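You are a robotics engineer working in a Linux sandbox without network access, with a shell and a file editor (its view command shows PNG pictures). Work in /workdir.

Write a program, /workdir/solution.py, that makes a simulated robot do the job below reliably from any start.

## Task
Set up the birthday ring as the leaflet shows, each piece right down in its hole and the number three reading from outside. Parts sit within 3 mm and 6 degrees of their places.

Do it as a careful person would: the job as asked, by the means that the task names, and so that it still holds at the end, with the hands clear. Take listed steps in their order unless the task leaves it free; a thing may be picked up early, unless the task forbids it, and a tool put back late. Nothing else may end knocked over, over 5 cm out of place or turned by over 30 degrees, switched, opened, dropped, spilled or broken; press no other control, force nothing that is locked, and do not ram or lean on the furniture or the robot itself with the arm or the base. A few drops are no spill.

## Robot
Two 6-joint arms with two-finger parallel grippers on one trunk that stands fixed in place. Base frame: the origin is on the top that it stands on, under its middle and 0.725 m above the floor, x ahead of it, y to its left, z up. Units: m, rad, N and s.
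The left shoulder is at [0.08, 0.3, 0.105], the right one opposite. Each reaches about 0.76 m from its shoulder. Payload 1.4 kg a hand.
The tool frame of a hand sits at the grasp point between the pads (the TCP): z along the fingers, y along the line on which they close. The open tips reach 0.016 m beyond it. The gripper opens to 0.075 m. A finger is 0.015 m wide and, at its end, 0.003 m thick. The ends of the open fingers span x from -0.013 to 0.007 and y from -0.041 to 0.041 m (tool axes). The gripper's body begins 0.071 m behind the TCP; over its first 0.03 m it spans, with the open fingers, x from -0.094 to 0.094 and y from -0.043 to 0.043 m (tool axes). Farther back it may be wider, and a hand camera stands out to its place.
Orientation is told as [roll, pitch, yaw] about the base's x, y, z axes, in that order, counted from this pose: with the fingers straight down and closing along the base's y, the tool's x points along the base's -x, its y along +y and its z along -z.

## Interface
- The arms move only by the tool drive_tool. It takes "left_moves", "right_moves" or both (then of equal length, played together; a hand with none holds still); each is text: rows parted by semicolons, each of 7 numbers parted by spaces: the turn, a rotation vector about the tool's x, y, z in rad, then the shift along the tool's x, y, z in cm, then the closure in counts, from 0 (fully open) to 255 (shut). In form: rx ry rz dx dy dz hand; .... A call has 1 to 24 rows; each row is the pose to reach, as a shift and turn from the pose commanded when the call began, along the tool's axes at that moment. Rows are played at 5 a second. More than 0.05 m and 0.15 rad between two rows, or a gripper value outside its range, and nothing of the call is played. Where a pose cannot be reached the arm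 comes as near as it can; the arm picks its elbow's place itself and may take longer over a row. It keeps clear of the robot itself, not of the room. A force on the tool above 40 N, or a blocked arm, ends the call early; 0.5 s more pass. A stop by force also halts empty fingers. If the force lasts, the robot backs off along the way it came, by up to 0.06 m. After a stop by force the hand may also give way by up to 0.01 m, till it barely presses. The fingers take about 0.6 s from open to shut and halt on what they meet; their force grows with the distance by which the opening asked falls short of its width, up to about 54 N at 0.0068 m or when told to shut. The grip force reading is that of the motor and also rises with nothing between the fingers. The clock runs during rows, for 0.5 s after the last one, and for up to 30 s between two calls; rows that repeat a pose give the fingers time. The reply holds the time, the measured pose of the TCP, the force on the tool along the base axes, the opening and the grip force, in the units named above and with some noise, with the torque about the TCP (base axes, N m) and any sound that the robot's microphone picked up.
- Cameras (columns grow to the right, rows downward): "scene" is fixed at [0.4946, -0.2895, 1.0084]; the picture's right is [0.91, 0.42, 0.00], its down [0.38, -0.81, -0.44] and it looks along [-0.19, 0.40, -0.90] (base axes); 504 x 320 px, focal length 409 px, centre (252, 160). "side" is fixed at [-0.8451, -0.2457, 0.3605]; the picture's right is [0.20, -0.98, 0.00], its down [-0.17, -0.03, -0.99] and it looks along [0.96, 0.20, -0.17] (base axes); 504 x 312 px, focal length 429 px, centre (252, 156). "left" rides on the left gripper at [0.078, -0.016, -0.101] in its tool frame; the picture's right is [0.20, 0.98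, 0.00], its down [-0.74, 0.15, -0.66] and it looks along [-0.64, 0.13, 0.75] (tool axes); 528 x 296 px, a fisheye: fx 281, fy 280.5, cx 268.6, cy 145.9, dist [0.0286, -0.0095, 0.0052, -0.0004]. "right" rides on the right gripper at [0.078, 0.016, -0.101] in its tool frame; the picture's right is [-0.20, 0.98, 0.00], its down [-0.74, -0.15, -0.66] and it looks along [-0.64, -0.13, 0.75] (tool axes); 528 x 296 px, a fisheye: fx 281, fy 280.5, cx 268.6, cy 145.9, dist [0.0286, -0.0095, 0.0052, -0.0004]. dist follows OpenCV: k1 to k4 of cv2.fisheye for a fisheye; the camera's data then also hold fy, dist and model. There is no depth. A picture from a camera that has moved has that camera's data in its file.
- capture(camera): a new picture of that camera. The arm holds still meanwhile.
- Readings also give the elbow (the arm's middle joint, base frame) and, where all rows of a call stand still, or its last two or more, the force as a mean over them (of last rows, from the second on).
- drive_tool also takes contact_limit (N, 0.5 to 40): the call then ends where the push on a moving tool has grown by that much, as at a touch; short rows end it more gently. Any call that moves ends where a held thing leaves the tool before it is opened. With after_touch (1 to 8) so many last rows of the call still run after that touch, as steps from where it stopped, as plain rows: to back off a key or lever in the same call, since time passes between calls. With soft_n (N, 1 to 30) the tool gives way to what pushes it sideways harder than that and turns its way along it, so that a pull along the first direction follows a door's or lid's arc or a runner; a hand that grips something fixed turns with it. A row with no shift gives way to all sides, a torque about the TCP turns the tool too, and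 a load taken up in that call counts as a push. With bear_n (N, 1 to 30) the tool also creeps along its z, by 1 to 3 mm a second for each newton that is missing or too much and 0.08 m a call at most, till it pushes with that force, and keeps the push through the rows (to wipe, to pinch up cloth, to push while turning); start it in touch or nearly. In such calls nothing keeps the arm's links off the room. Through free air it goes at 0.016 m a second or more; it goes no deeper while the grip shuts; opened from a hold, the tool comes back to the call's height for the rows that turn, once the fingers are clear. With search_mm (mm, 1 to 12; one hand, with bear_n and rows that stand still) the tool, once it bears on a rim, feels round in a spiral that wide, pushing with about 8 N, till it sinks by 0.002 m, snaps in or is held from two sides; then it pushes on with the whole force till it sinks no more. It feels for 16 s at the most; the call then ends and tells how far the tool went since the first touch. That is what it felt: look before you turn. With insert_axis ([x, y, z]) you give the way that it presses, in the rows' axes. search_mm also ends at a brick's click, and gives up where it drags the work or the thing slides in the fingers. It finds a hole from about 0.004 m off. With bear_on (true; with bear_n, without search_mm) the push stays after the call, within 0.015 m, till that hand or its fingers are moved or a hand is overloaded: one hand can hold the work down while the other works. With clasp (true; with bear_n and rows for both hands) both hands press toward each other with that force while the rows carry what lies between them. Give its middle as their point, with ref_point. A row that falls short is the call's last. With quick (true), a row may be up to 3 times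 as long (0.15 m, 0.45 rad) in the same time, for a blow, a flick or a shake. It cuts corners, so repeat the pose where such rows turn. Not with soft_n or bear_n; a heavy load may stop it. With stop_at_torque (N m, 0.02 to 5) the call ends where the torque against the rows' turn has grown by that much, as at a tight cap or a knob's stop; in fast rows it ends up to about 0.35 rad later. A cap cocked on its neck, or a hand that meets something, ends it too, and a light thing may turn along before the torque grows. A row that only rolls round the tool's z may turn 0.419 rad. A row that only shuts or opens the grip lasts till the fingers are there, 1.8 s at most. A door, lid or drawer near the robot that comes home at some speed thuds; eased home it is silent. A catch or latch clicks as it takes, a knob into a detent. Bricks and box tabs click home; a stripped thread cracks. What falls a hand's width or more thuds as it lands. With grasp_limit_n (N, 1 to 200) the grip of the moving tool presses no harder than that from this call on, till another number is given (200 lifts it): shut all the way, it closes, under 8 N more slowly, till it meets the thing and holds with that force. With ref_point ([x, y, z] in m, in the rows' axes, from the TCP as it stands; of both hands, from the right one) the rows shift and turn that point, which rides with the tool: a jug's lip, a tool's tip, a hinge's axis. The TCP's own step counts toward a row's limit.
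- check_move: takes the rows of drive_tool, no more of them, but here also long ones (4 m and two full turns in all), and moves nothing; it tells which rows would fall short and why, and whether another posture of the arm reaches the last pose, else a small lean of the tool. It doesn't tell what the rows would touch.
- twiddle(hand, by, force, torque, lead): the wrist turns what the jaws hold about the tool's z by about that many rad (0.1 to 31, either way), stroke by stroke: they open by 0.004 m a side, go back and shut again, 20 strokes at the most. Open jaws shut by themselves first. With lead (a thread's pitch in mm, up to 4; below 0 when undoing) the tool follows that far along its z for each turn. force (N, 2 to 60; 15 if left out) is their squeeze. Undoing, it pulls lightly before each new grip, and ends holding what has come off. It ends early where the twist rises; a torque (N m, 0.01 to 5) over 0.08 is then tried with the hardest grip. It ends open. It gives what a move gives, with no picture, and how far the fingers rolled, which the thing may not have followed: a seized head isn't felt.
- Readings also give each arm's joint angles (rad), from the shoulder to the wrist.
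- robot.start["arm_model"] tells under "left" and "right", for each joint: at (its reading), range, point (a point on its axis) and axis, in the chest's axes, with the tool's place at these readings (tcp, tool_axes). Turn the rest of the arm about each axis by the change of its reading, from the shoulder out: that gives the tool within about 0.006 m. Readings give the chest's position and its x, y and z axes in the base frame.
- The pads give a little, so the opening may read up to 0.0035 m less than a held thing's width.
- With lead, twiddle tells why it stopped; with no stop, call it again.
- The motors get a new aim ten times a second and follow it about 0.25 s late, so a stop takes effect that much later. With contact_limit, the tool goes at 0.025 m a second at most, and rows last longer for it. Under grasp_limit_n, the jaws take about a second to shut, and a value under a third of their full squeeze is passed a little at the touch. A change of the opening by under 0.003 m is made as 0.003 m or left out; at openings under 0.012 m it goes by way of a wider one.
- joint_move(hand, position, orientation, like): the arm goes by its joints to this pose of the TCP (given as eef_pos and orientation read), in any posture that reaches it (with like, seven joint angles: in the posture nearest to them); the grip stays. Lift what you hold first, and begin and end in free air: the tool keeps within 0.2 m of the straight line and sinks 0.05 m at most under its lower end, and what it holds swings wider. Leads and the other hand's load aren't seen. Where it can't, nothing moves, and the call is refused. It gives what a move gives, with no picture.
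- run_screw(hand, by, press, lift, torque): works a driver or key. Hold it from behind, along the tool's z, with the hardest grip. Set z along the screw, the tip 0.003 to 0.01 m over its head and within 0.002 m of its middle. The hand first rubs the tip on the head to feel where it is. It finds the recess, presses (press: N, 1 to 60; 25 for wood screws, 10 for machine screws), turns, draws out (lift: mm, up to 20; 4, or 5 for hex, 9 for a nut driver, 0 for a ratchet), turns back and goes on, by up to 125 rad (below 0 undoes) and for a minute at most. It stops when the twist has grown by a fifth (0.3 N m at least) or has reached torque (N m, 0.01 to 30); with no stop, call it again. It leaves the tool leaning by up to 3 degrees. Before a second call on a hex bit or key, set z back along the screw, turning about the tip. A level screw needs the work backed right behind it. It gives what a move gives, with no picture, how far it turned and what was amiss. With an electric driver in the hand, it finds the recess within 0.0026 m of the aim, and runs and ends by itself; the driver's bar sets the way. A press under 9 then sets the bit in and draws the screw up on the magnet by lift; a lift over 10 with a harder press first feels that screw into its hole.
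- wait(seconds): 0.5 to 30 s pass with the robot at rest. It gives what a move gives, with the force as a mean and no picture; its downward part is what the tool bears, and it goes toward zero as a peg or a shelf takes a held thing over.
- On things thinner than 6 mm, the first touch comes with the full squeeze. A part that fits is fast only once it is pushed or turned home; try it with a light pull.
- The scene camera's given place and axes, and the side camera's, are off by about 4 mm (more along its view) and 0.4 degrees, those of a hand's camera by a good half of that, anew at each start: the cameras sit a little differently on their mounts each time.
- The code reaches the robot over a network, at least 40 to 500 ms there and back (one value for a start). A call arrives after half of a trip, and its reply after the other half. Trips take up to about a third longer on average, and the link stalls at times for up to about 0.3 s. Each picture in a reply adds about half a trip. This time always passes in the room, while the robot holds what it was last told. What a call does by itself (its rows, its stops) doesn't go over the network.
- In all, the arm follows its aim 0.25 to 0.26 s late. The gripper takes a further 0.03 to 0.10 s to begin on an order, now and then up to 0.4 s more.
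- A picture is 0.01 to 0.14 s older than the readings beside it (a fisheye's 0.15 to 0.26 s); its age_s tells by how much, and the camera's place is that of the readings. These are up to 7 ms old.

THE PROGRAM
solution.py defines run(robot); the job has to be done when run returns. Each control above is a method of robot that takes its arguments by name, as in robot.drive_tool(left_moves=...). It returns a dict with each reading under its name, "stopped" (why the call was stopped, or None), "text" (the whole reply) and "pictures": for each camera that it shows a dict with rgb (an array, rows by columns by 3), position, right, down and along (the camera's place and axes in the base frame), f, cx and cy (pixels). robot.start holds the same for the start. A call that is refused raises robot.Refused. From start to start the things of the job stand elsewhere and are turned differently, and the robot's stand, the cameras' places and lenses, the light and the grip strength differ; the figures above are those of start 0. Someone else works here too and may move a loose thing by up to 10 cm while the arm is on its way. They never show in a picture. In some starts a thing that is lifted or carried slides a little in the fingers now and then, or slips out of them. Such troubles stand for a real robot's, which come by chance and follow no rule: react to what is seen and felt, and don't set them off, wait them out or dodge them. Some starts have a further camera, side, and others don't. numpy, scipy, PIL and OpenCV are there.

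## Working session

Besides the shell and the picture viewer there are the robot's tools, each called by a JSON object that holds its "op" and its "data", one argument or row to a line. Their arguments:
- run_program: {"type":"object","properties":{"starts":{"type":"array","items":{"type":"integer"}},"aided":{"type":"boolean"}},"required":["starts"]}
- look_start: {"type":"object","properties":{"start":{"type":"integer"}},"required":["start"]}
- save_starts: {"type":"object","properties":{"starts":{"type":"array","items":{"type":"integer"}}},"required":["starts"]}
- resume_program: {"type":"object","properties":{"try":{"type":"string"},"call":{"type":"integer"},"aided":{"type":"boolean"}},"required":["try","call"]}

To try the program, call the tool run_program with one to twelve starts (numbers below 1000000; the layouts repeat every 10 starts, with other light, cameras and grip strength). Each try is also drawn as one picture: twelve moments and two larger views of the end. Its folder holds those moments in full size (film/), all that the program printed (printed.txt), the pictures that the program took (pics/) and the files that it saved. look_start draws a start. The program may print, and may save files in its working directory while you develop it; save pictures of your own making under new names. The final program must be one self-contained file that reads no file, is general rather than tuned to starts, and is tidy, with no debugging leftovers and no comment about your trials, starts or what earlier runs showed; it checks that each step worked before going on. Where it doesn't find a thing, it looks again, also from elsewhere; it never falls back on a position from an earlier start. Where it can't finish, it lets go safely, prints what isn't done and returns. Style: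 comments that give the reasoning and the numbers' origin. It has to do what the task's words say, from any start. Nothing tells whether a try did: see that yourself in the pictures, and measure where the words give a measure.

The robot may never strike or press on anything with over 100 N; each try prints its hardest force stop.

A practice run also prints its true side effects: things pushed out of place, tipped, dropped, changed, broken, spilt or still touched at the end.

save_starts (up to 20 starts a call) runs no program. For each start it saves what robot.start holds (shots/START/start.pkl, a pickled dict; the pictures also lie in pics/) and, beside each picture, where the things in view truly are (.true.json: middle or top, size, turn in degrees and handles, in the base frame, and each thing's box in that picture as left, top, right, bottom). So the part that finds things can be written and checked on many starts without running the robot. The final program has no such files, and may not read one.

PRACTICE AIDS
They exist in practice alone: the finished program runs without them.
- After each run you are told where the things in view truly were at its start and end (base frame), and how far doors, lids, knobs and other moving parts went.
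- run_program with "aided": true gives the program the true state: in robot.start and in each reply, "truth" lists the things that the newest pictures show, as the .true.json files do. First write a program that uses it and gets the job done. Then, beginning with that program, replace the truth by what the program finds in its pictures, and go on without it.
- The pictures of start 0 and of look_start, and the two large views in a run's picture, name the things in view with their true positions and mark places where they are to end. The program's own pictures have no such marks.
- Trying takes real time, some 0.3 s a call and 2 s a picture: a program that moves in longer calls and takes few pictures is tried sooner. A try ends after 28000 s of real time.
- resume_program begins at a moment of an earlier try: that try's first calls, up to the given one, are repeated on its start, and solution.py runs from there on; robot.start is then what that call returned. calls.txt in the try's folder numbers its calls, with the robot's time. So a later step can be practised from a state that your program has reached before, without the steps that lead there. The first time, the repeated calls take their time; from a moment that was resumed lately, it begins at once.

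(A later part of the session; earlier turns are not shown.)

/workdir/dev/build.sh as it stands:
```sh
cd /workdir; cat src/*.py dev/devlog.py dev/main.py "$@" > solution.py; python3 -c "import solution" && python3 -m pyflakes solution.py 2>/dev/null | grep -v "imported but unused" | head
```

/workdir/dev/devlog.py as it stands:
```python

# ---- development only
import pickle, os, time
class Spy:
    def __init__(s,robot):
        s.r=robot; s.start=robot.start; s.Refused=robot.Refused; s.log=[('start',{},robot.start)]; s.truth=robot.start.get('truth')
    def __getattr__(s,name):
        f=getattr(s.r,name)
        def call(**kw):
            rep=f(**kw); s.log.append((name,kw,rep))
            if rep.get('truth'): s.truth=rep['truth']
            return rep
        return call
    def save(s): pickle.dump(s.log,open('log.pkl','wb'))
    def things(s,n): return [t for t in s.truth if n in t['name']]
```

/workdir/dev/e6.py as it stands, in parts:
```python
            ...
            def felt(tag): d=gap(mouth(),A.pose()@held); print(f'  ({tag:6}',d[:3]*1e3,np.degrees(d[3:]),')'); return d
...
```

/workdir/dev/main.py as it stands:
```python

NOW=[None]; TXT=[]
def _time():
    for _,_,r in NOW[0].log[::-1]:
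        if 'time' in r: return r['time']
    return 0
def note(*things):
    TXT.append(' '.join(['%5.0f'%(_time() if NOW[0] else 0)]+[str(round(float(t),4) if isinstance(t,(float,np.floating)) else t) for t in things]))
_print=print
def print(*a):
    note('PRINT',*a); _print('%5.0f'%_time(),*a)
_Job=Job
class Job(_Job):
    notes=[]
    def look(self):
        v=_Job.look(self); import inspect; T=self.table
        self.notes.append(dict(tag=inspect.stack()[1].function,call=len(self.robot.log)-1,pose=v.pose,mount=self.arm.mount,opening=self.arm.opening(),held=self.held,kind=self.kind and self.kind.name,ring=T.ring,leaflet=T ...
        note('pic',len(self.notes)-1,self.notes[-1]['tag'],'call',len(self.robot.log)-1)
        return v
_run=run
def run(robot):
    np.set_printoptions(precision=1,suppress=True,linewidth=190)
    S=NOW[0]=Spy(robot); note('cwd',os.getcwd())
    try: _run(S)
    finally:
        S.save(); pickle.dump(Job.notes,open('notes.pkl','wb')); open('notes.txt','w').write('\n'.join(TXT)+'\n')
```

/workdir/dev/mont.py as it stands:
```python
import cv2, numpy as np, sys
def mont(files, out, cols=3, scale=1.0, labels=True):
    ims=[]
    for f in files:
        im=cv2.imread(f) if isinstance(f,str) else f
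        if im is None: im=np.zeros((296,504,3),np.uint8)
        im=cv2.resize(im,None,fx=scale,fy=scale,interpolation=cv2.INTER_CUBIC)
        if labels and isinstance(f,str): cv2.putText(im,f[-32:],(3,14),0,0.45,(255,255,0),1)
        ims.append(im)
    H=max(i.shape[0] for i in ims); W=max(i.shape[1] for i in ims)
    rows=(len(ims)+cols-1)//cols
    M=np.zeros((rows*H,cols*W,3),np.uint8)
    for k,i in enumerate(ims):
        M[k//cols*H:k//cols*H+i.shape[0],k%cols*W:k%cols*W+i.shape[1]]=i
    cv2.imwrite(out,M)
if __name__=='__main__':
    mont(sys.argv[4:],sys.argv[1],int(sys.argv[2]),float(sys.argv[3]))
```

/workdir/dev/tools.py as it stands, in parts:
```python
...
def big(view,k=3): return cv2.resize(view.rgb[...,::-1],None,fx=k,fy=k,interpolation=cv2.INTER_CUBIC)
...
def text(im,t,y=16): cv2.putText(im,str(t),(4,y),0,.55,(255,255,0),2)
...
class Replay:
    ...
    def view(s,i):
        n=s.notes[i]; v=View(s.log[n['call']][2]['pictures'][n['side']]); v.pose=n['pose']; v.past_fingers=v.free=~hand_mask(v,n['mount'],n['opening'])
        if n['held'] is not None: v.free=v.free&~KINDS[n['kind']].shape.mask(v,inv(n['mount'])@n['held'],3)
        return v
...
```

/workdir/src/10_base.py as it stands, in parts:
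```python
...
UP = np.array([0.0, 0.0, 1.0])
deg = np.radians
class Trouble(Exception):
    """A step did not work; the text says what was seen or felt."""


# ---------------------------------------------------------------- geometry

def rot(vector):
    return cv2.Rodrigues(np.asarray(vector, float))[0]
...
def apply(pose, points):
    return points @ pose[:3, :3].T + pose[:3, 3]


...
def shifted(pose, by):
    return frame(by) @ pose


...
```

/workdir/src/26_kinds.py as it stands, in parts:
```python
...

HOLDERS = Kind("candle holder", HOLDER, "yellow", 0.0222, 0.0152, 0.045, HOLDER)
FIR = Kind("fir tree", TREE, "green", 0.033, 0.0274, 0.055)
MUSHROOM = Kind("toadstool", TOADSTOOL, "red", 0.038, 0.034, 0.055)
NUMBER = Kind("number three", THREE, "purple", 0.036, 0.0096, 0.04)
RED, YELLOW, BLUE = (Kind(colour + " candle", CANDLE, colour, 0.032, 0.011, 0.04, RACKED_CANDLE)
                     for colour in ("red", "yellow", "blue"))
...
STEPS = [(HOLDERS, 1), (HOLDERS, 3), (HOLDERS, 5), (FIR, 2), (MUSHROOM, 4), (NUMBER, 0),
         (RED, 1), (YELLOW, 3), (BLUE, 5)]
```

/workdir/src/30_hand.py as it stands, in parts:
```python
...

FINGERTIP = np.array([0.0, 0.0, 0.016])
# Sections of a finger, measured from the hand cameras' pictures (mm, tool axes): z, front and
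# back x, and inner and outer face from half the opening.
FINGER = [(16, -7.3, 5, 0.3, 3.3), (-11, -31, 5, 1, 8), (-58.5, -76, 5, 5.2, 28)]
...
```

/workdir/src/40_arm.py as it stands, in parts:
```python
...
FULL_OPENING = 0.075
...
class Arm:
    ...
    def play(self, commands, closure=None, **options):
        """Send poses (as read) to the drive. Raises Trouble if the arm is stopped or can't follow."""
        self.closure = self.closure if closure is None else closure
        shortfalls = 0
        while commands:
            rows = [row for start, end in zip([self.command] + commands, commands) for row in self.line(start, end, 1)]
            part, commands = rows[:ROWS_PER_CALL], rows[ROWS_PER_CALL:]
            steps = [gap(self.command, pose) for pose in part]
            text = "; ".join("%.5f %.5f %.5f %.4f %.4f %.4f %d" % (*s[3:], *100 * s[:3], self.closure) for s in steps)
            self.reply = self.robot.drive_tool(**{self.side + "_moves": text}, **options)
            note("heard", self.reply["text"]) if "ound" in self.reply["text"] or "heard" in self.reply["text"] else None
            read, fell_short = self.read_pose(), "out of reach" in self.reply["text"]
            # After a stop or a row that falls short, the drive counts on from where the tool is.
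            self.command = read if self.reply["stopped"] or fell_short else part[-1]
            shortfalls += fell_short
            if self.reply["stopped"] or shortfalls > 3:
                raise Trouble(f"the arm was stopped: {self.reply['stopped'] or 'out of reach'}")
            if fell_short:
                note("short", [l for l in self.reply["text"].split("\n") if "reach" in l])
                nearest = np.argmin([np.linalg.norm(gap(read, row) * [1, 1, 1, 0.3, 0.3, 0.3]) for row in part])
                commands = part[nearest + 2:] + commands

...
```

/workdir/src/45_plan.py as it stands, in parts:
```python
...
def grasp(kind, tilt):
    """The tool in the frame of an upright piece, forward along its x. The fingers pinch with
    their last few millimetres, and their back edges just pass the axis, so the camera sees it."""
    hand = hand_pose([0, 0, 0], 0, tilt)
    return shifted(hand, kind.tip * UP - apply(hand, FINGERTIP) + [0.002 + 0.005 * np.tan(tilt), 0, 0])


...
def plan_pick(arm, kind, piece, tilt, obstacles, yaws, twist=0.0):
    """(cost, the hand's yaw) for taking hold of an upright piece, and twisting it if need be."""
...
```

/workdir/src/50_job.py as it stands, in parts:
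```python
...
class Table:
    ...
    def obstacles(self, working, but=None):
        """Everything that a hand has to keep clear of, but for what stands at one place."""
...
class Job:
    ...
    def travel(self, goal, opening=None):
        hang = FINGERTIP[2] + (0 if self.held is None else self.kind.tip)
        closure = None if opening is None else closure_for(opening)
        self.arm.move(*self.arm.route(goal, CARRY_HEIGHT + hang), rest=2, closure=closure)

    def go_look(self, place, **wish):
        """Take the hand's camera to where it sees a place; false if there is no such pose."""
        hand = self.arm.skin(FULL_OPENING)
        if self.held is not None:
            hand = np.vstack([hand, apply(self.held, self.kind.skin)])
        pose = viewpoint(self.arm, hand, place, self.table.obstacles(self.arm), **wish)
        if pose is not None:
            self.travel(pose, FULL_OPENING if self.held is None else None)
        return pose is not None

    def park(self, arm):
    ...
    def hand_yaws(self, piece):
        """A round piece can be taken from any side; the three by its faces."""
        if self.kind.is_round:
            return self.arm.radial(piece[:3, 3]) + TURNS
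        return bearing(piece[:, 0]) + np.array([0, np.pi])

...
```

```bash
cd /workdir && head -1 runs/016_start32/notes.txt; grep -v " alt " runs/016_start32/notes.txt | sed -n '48,95p' | cut -c1-210; echo; grep -v " alt " runs/016_start36/notes.txt | awk '$1>140 && $1<245' | cut -c1-150
```

```text
    0 cwd /workdir/runs/016_start32
  116 held 0.85 [-0.3 -0.  -0. ] [0.1 0.1 0.1] 14.8
  116 mouth 0.95 1.0 [5.  2.4 0.8] foot [-2.3 -0.6 16.5]
  120 pic 19 hover call 73
  120 mouth 0.93 1.0 [0.2 0.1 0.2] foot [1.3 1.4 5.5]
  122 steer 2 [ 0.5 -0.1  0.6]
  123  pressed [ 3.  -0.2 -1.1]
  126  twisted [ 1.4 -1.1 -2.1] [ 3.1 -3.  -0.5]
  130  twisted [ 5.8 -0.9 -4.6] [-3.4  4.  -0.8]
  132  twisted [  5.8  -1.1 -13.7] [ 1.5 -0.8  8.8]
  138 pic 20 place call 84
  138 seat candle holder 0.73 [ 0.  -0.3 -0.1] [-0.3 -0.   0. ]
  142 pic 21 find call 86
  142 plan 0.2 [-20.  15.]
  146 pic 22 take_hold call 88
  146 pick candle holder 0.8037 [470.9 355.6   4.1] [ -9.8  -0.4 -42.4] [0.2 0.5 0.3]
  150 pic 23 take_hold call 92
  150 pick candle holder 0.8413 [471.3 355.6   4.5] [-13.5   0.  -17.1] [ 0.1 -0.1 -0.1]
  153 pic 24 take_hold call 95
  153 pick candle holder 0.8196 [471.4 356.4   4.5] [-0.3 -0.4  0.4] [-0.2 -0.1 -0.2]
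  157 PRINT Trouble: the grip on the candle holder reads 0.0000 m
  165 pic 25 find call 103
  168 pic 26 find call 106
  170 pic 27 find call 108
  173 pic 28 find call 110
  175 pic 29 find call 112
  182 pic 30 find call 115
  194 pic 31 find call 120
  200 pic 32 find call 122
  206 pic 33 find call 124
  211 pic 34 find call 126
  219 pic 35 find call 129
  226 pic 36 find call 132
  232 pic 37 find call 134
  237 pic 38 find call 136
  243 pic 39 find call 138
  248 pic 40 find call 140
  254 short ["left hand out of reach, approached as far as the arm can: row 19 (row 19: the arm would meet the robot's body; short by 0.028 m and 0.017 rad)"]
  254 short ["left hand out of reach, approached as far as the arm can: row 1 (row 1: the arm would meet the robot's body; short by 0.029 m and 0.017 rad)"]
  255 short ["left hand out of reach, approached as far as the arm can: row 1 (row 1: the arm would meet the robot's body; short by 0.045 m and 0.017 rad)"]
  256 PRINT Trouble: the arm was stopped: out of reach
  263 pic 41 find call 148
  265 pic 42 find call 150
  268 pic 43 find call 152
  270 pic 44 find call 154
  278 pic 45 find call 157
  290 pic 46 find call 162
  296 pic 47 find call 164
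  303 pic 48 find call 167

  141  twisted [ -0.2   0.1 -14.6] [-2.2  3.3 10.5]
  147 pic 22 place call 99
  147 seat candle holder 0.69 [ 0.2 -0.4  0. ] [ 0.2 -0.4 -0. ]
  151 pic 23 find call 101
  151 plan 0.0 [-10.  15.]
  154 pic 24 take_hold call 103
  154 pick candle holder 0.8614 [422.9 306.1   1.9] [-11.1   3.  -42.6] [0.4 0.4 0.4]
  158 pic 25 take_hold call 107
  158 pick candle holder 0.8462 [421.8 305.3   2.3] [-17.2   1.8 -16.1] [-0.2 -0.5 -0.2]
  162 pic 26 take_hold call 110
  162 pick candle holder 0.7938 [420.8 304.5   1.8] [-2.4  0.6 -0.5] [-0.2 -0.2  0. ]
  164 steer 2 [-0.3 -0.2  0.6]
  164 pic 27 take_hold call 113
  164 pick candle holder 0.8903 [421.5 304.6   2.5] [ 0.8 -0.4  0.7] [-0.1 -0.1  0.1]
  167 PRINT Trouble: the grip on the candle holder reads 0.0286 m
  175 pic 28 find call 121
  175 plan 0.0 [-10.  15.]
  178 pic 29 take_hold call 123
  178 pick candle holder 0.8571 [421.  305.    2.4] [-10.8   4.1 -41.8] [0.3 0.6 0.3]
  182 pic 30 take_hold call 127
  182 pick candle holder 0.8526 [419.5 304.5   2. ] [-15.1   0.8 -16.7] [-0.2  0.   0. ]
  186 pic 31 take_hold call 130
  186 pick candle holder 0.8896 [419.6 304.5   2.4] [1.4 0.2 0. ] [-0.2 -0.1  0.1]
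  189 PRINT Trouble: the grip on the candle holder reads 0.0282 m
  197 pic 32 find call 138
  197 plan 0.0 [-10.  15.]
  200 pic 33 take_hold call 140
  200 pick candle holder 0.8476 [420.7 306.1   1.8] [-11.1   3.  -43.2] [0.2 0.3 0.5]
  205 pic 34 take_hold call 144
  205 pick candle holder 0.8586 [420.  306.3   1.7] [-16.    0.4 -16.8] [-0.  -0.3 -0.5]
  208 pic 35 take_hold call 147
  208 pick candle holder 0.8924 [419.6 305.6   2.2] [0.7 1.1 0.8] [-0.4 -0.1 -0.3]
  211 PRINT Trouble: the grip on the candle holder reads 0.0282 m
  219 pic 36 find call 155
  219 plan 0.0 [ 0. 15.]
  222 pic 37 take_hold call 157
  222 pick candle holder 0.8443 [421.  308.3   1.9] [-11.8   5.7 -42.7] [0.  0.5 0.3]
  227 pic 38 take_hold call 161
  227 pick candle holder 0.8377 [419.4 307.5   2.1] [-14.2   1.6 -15.5] [-0.4  0.1 -0.1]
  230 pic 39 take_hold call 164
  230 pick candle holder 0.8312 [419.5 306.7   2.7] [1.2 1.4 0.2] [-0.3 -0.  -0.1]
  240 pic 40 view_ring call 170
  240 ring 0.9 [ 0.3 -6.6 -0.5] [-0.3 -0.3 -0.1]
  240 held 0.89 [-2.6  0.1 -1. ] [ 0.4  6.7 -0.5] 15.0
  240 place plan 53.0839 [  0.  179.3]
```

```bash
cd /workdir && cat > /tmp/mv.py <<'E'
exec(open('dev/tools.py').read())
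ims=[]
for run,idx in (('016_start32',(23,24,25)),('016_start36',(27,28,39))):
    R=Replay(run)
    for i in idx:
        v=R.view(i); im=big(v,2)[0:400,280:800].copy(); text(im,f"{run} {i} {R.notes[i]['tag']}")
        ims.append(im)
mont(ims,'v/a.png',3)
R=Replay('016_start32')
for i in range(94,102):
    n,kw,rep=R.log[i]; print(i,n,rep.get('left_gripper_width'),rep.get('left_eef_pos'),rep.get('left_ft_force'),rep.get('stopped'), [l for l in rep['text'].split('\n') if 'ound' in l])
E
python3 /tmp/mv.py; grep -h " held " runs/016_start3[2456]/notes.txt | awk '$1<250' | cut -c1-80 | head -40; grep -c pressed runs/016*/notes.txt
```

```text
94 drive_tool 0.0448 [0.4613, 0.3587, 0.0333] [0.1, -0.4, 2.7] None []
95 capture None None None None []
96 drive_tool 0.0 [0.4625, 0.3587, 0.0333] [-0.8, -0.3, 1.1] None []
97 drive_tool 0.0445 [0.4625, 0.3591, 0.0333] [-1.3, -1.3, 2.0] None []
98 drive_tool 0.0445 [0.4625, 0.3589, 0.0333] [0.6, 0.7, 0.4] None []
99 drive_tool 0.0445 [0.464, 0.3587, 0.0396] [0.0, -0.6, -4.0] None []
100 drive_tool 0.0445 [0.4627, 0.3583, 0.0511] [-1.4, 0.5, -2.6] None []
101 drive_tool 0.0445 [0.4631, 0.3597, 0.0673] [-0.6, -0.7, -2.9] None []
   53 held 0.92 [-7.2 -0.1  0.8] [-0.  12.3 -0.2] 15.1
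   60 held 0.95 [-0.1 -0.   0.1] [ 0.1 -0.2 -0. ] 15.1
  108 held 0.92 [-1.9 -0.3 -0. ] [-0.9  1.6  0.1] 14.8
  116 held 0.85 [-0.3 -0.  -0. ] [0.1 0.1 0.1] 14.8
   56 held 0.89 [ 0.3 -0.   1.3] [ 0.2  0.2 -0. ] 15.1
   65 held 0.89 [-0.4 -0.   0. ] [-0.2  0.6 -0. ] 15.1
  118 held 0.92 [-0.4  0.1  0.9] [ 0.4  0.5 -0. ] 14.9
  127 held 0.87 [-0.1 -0.1 -0.1] [-0.2  0.3 -0.1] 14.9
  178 held 0.91 [ 0.4 -0.1 -0.2] [ 0.1  0.5 -0.1] 14.8
  187 held 0.85 [-0.4 -0.   0.1] [-0.2  0.6 -0.1] 14.8
  244 held 0.99 [0.8 0.2 0.6] [ 0.2 -1.  -0. ] 27.4
   47 held 0.91 [-1.7  0.2 -0.5] [0.3 0.4 0. ] 14.9
   54 held 0.88 [-0.1 -0.  -0. ] [-0.1  0.2  0.1] 14.9
  101 held 0.87 [-1.2 -0.2  0.5] [-0.7  0.5  0.1] 15.0
  108 held 0.86 [-0.2 -0.1  0.1] [-0.1  0.1  0.1] 15.0
  155 held 0.89 [-1.8 -0.   0.1] [-0.3  0.9  0.1] 15.1
  161 held 0.83 [-0.5 -0.1  0.1] [0.2 0.4 0.1] 15.1
  210 held 0.97 [0.2 0.5 1.1] [ 1.  -1.7  0. ] 27.4
  217 held 0.95 [ 0.1 -0.1  0.2] [-0.1 -0.4  0. ] 27.4
   58 held 0.92 [-1.5 -0.1 -0.1] [-0.3  0.9  0.1] 15.0
   65 held 0.93 [ 0.2  0.  -0.1] [-0.  -0.4  0.1] 15.0
  116 held 0.9 [-1.   0.1  1. ] [0.1 0.9 0. ] 15.3
  123 held 0.9 [-0.6 -0.   0.2] [0.1 0.5 0. ] 15.3
  240 held 0.89 [-2.6  0.1 -1. ] [ 0.4  6.7 -0.5] 15.0
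  248 held 0.9 [-0.3 -0.1  0.1] [-0.2 -0.3 -0.1] 15.0
runs/016_start32/notes.txt:2
runs/016_start34/notes.txt:5
runs/016_start35/notes.txt:8
runs/016_start36/notes.txt:8
```

View /workdir/v/a.png

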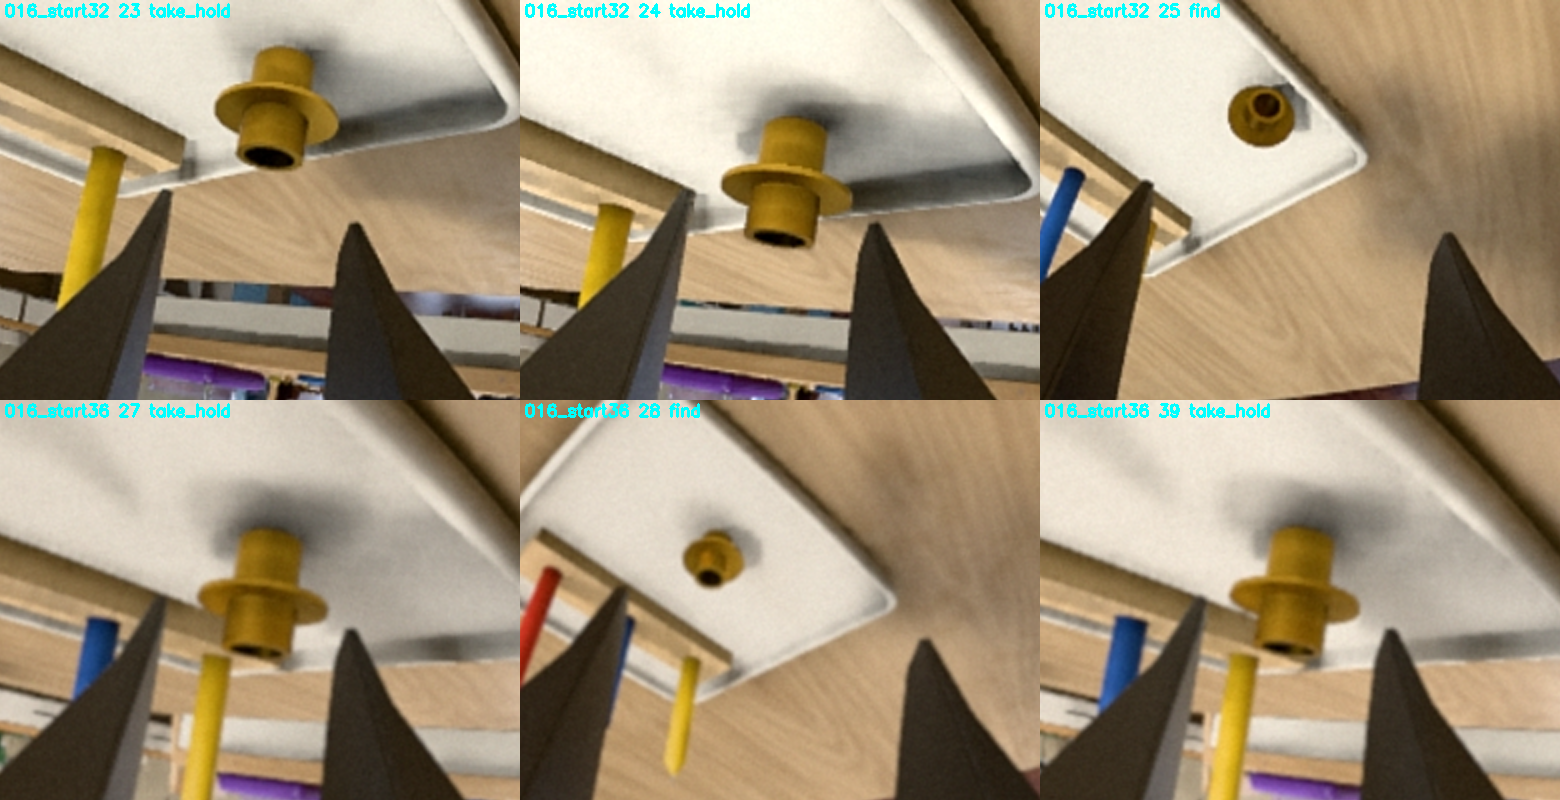

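```bash
cd /workdir && python3 - <<'E'
def edit(p,rep):
    s=open(p).read()
    for o,n in rep:
        assert s.count(o)==1,o
        s=s.replace(o,n)
    open(p,'w').write(s)
edit('src/45_plan.py',[
('''The fingers pinch with
    their last few millimetres, and their back edges just pass the axis, so the camera sees it."""''',
'''The fingers pinch with
    their last few millimetres; their heels pass the axis by only 1.5 mm, so the camera sees it."""'''),
("shifted(hand, kind.tip * UP - apply(hand, FINGERTIP) + [0.002 + 0.005 * np.tan(tilt), 0, 0])","shifted(hand, [-0.0015, 0, kind.tip] - apply(hand, HEEL))"),
])
edit('src/30_hand.py',[("FINGERTIP = np.array([0.0, 0.0, 0.016])\n","FINGERTIP = np.array([0.0, 0.0, 0.016])\nHEEL = np.array([0.005, 0.0, 0.016])          # the tip's back corner, the lowest point of a tilted hand\n")])
edit('src/26_kinds.py',[
('"yellow", 0.0222,','"yellow", 0.021,'),('"green", 0.033,','"green", 0.0317,'),('"red", 0.038,','"red", 0.0367,'),('"purple", 0.036,','"purple", 0.0347,'),('colour, 0.032,','colour, 0.0307,')])
edit('src/10_base.py',[('''    """A step did not work; the text says what was seen or felt."""
''','''    """A step did not work; the text says what was seen or felt."""


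class OutOfReach(Trouble):
    """The arm could not follow a move, but has touched nothing."""
''')])
edit('src/40_arm.py',[('''            if self.reply["stopped"] or shortfalls > 3:
                raise Trouble(f"the arm was stopped: {self.reply['stopped'] or 'out of reach'}")
''','''            if self.reply["stopped"]:
                raise Trouble(f"the arm was stopped: {self.reply['stopped']}")
            if shortfalls > 3:
                raise OutOfReach("the arm can't get there")
''')])
edit('src/50_job.py',[('''        if pose is not None:
            self.travel(pose, FULL_OPENING if self.held is None else None)
        return pose is not None
''','''        if pose is None:
            return False
        try:
            self.travel(pose, FULL_OPENING if self.held is None else None)
        except OutOfReach:
            return False
        return True
''')])
E
python3 dev/crowd.py 0 5
cat > dev/hook1.py <<'E'

# test: holders at a steep tilt only
_J1=Job
class Job(_J1):
    def plan(self,piece):
        tilt=deg(35 if self.hole==3 else 40)
        return plan_pick(self.arm,self.kind,piece,tilt,self.table.obstacles(self.arm,but=piece[:3,3]),self.hand_yaws(piece))[1],tilt
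del STEPS[3:5],STEPS[4:]
_place=Job.place
Job.place=lambda s,k,h: _place(s,k,h) if k is HOLDERS else (_ for _ in ()).throw(Trouble('test'))
E
sh dev/build.sh dev/hook1.py
```

```text
0 tray [0.19, 0.19, 0.017] rack off 0.04 3
   0.026 11.6( -49,25)  8.7( -40,40) 10.9( -49,30)  7.4( -49,40) 10.2( -29,20)
   0.032 11.7( -40,25) 14.1( -40,40) 14.2( -29,30) 13.6( -49,40) 11.0( -40,20)
   0.04 13.2( -29,25) 11.9( -40,30) 14.4( -29,25) 15.5( -40,35) 13.3( -40,20)
5 tray [0.19, 0.19, 0.017] rack off 0.04 3
   0.026 12.1( -49,30)  7.6( -49,40) 11.4( -59,30)  8.0( -49,40) 11.3( -40,25)
   0.032 11.8( -49,25) 13.8( -49,40) 13.0( -40,30) 13.3( -49,40) 11.5( -40,25)
   0.04 13.5( -29,25) 10.7( -49,30) 14.0( -40,25) 11.0( -49,30) 11.8( -49,20)
```

{"op": "run_program", "data": {
  "starts": [36,32,33,37],
  "aided": true
}}

```text
start 36: the program ran to its end; ended at 230 s after 159 calls; force stops 0; side effects: none; picture: runs/017_start36/film.png
truly, at the start (base frame, m): birthday ring middle [0.293, 0.098, 0.01], turned -140.0 degrees; candle holder middle [0.464, 0.347, 0.02], turned -36.0 degrees; red birthday candle middle [0.466, 0.212, 0.051], turned -36.0 degrees; candle holder middle [0.432, 0.303, 0.02], turned -36.0 degrees; yellow birthday candle middle [0.529, 0.3, 0.051], turned -36.0 degrees; candle holder middle [0.401, 0.259, 0.02], turned -36.0 degrees; blue birthday candle middle [0.498, 0.256, 0.051], turned -36.0 degrees; wooden number three middle [0.099, -0.089, 0.043], turned -138.0 degrees; wooden fir tree middle [0.14, -0.051, 0.04], turned -138.0 degrees; wooden toadstool middle [0.06, -0.124, 0.037], turned -138.0 degrees; candle tray middle [0.465, 0.279, 0.009], turned -126.0 degrees; figure tray middle [0.1, -0.087, 0.009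], turned -138.0 degrees; birthday ring leaflet middle [0.563, -0.09, 0.133], turned -131.0 degrees
truly, at the end (base frame, m): birthday ring middle [0.299, 0.094, 0.01], turned -141.0 degrees; candle holder middle [0.215, 0.08, 0.02], turned -104.0 degrees; red birthday candle middle [0.466, 0.212, 0.051], turned -36.0 degrees; candle holder middle [0.353, 0.028, 0.02], turned -86.0 degrees; yellow birthday candle middle [0.529, 0.3, 0.051], turned -36.0 degrees; candle holder middle [0.329, 0.174, 0.02], turned -50.0 degrees; blue birthday candle middle [0.498, 0.256, 0.051], turned -36.0 degrees; wooden number three middle [0.099, -0.089, 0.043], turned -138.0 degrees; wooden fir tree middle [0.14, -0.051, 0.04], turned -138.0 degrees; wooden toadstool middle [0.06, -0.124, 0.037], turned -138.0 degrees; candle tray middle [0.465, 0.279, 0.009], turned -126.0 degrees; figure tray middle [0.1, -0.087, 0.009], turned -138.0 degrees; birthday ring leaflet middle [0.563, -0.09, 0.133], turned -131.0 degrees
   97 Trouble: the candle holder is no longer where it was
  216 Trouble: test
  221 Trouble: test
  222 Trouble: test
  223 Trouble: test
  224 Trouble: test
  225 Trouble: test
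  225 Giving up: 6 attempts have failed
  230 Not done (hole 0 is the front one): number three in hole 0

start 32: the program ran to its end; ended at 237 s after 157 calls; force stops 0; side effects: none; picture: runs/017_start32/film.png
truly, at the start (base frame, m): birthday ring middle [0.257, 0.083, 0.01], turned -135.0 degrees; candle holder middle [0.461, 0.359, 0.02], turned -31.0 degrees; red birthday candle middle [0.474, 0.225, 0.051], turned -31.0 degrees; candle holder middle [0.433, 0.313, 0.02], turned -31.0 degrees; yellow birthday candle middle [0.529, 0.318, 0.051], turned -31.0 degrees; candle holder middle [0.405, 0.266, 0.02], turned -31.0 degrees; blue birthday candle middle [0.502, 0.272, 0.051], turned -31.0 degrees; wooden number three middle [0.108, -0.087, 0.043], turned -134.0 degrees; wooden fir tree middle [0.147, -0.047, 0.04], turned -134.0 degrees; wooden toadstool middle [0.071, -0.125, 0.037], turned -134.0 degrees; candle tray middle [0.467, 0.292, 0.009], turned -121.0 degrees; figure tray middle [0.109, -0.086, 0.009], turned -134.0 degrees; birthday ring leaflet middle [0.57, -0.084, 0.133], turned -130.0 degrees
truly, at the end (base frame, m): birthday ring middle [0.263, 0.079, 0.01], turned -136.0 degrees; candle holder middle [0.287, 0.161, 0.02], turned -74.0 degrees; red birthday candle middle [0.474, 0.225, 0.051], turned -31.0 degrees; candle holder middle [0.322, 0.019, 0.02], turned -82.0 degrees; yellow birthday candle middle [0.529, 0.318, 0.051], turned -31.0 degrees; candle holder middle [0.181, 0.058, 0.02], turned -88.0 degrees; blue birthday candle middle [0.502, 0.272, 0.051], turned -31.0 degrees; wooden number three middle [0.108, -0.087, 0.043], turned -134.0 degrees; wooden fir tree middle [0.147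, -0.047, 0.04], turned -134.0 degrees; wooden toadstool middle [0.071, -0.125, 0.037], turned -134.0 degrees; figure tray middle [0.109, -0.086, 0.009], turned -134.0 degrees; candle tray middle [0.467, 0.292, 0.009], turned -121.0 degrees; birthday ring leaflet middle [0.57, -0.084, 0.133], turned -130.0 degrees
  222 Trouble: test
  228 Trouble: test
  229 Trouble: test
  230 Trouble: test
  231 Trouble: test
  232 Trouble: test
  232 Giving up: 6 attempts have failed
  237 Not done (hole 0 is the front one): number three in hole 0

start 33: the program ran to its end; ended at 213 s after 153 calls; force stops 0; side effects: none; picture: runs/017_start33/film.png
truly, at the start (base frame, m): birthday ring middle [0.287, 0.081, 0.01], turned -133.0 degrees; candle holder middle [0.482, 0.351, 0.02], turned -51.0 degrees; red birthday candle middle [0.448, 0.221, 0.051], turned -51.0 degrees; candle holder middle [0.44, 0.317, 0.02], turned -51.0 degrees; yellow birthday candle middle [0.533, 0.288, 0.051], turned -51.0 degrees; candle holder middle [0.398, 0.283, 0.02], turned -51.0 degrees; blue birthday candle middle [0.491, 0.254, 0.051], turned -51.0 degrees; wooden number three middle [0.11, -0.083, 0.043], turned -128.0 degrees; wooden fir tree middle [0.144, -0.039, 0.04], turned -128.0 degrees; wooden toadstool middle [0.078, -0.124, 0.037], turned -128.0 degrees; candle tray middle [0.465, 0.286, 0.009], turned -141.0 degrees; figure tray middle [0.111, -0.081, 0.009], turned -128.0 degrees; birthday ring leaflet middle [0.56, -0.089, 0.133], turned -132.0 degrees
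truly, at the end (base frame, m): birthday ring middle [0.292, 0.077, 0.01], turned -133.0 degrees; candle holder middle [0.211, 0.052, 0.02], turned -117.0 degrees; red birthday candle middle [0.449, 0.221, 0.051], turned -51.0 degrees; candle holder middle [0.311, 0.16, 0.02], turned -77.0 degrees; yellow birthday candle middle [0.533, 0.288, 0.051], turned -51.0 degrees; candle holder middle [0.354, 0.02, 0.02], turned -90.0 degrees; blue birthday candle middle [0.491, 0.254, 0.051], turned -51.0 degrees; wooden number three middle [0.11, -0.083, 0.043], turned -128.0 degrees; wooden fir tree middle [0.144, -0.039, 0.04], turned -128.0 degrees; wooden toadstool middle [0.078, -0.124, 0.037], turned -128.0 degrees; figure tray middle [0.111, -0.081, 0.009], turned -128.0 degrees; candle tray middle [0.465, 0.286, 0.009], turned -141.0 degrees; birthday ring leaflet middle [0.56, -0.089, 0.133], turned -132.0 degrees
  199 Trouble: test
  204 Trouble: test
  205 Trouble: test
  206 Trouble: test
  207 Trouble: test
  208 Trouble: test
  208 Giving up: 6 attempts have failed
  213 Not done (hole 0 is the front one): number three in hole 0

start 37: the program ran to its end; ended at 239 s after 129 calls; force stops 0; side effects: none; picture: runs/017_start37/film.png
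truly, at the start (base frame, m): birthday ring middle [0.332, 0.14, 0.01], turned -140.0 degrees; candle holder middle [0.523, 0.4, 0.02], turned -47.0 degrees; red birthday candle middle [0.498, 0.268, 0.051], turned -47.0 degrees; candle holder middle [0.483, 0.363, 0.02], turned -47.0 degrees; yellow birthday candle middle [0.577, 0.341, 0.051], turned -47.0 degrees; candle holder middle [0.444, 0.326, 0.02], turned -47.0 degrees; blue birthday candle middle [0.538, 0.304, 0.051], turned -47.0 degrees; wooden number three middle [0.122, -0.074, 0.043], turned -144.0 degrees; wooden fir tree middle [0.167, -0.041, 0.04], turned -144.0 degrees; wooden toadstool middle [0.08, -0.104, 0.037], turned -144.0 degrees; birthday ring leaflet middle [0.508, -0.184, 0.133], turned -136.0 degrees; candle tray middle [0.511, 0.334, 0.009], turned -137.0 degrees; figure tray middle [0.124, -0.073, 0.009], turned -144.0 degrees
truly, at the end (base frame, m): birthday ring middle [0.336, 0.138, 0.01], turned -140.0 degrees; candle holder middle [0.366, 0.218, 0.02], turned -76.0 degrees; red birthday candle middle [0.498, 0.268, 0.051], turned -47.0 degrees; candle holder middle [0.391, 0.073, 0.02], turned -90.0 degrees; yellow birthday candle middle [0.577, 0.341, 0.051], turned -47.0 degrees; candle holder middle [0.253, 0.123, 0.02], turned -92.0 degrees; blue birthday candle middle [0.538, 0.304, 0.051], turned -47.0 degrees; wooden number three middle [0.122, -0.074, 0.043], turned -144.0 degrees; wooden fir tree middle [0.167, -0.041, 0.04], turned -144.0 degrees; wooden toadstool middle [0.08, -0.104, 0.037], turned -144.0 degrees; birthday ring leaflet middle [0.508, -0.184, 0.133], turned -136.0 degrees; candle tray middle [0.511, 0.334, 0.009], turned -137.0 degrees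; figure tray middle [0.124, -0.073, 0.009], turned -144.0 degrees
  222 Trouble: test
  228 Trouble: test
  230 Trouble: test
  231 Trouble: test
  232 Trouble: test
  234 Trouble: test
  234 Giving up: 6 attempts have failed
  239 Not done (hole 0 is the front one): number three in hole 0
```

```bash
cd /workdir && sh dev/build.sh
```

```text
(no output)
```

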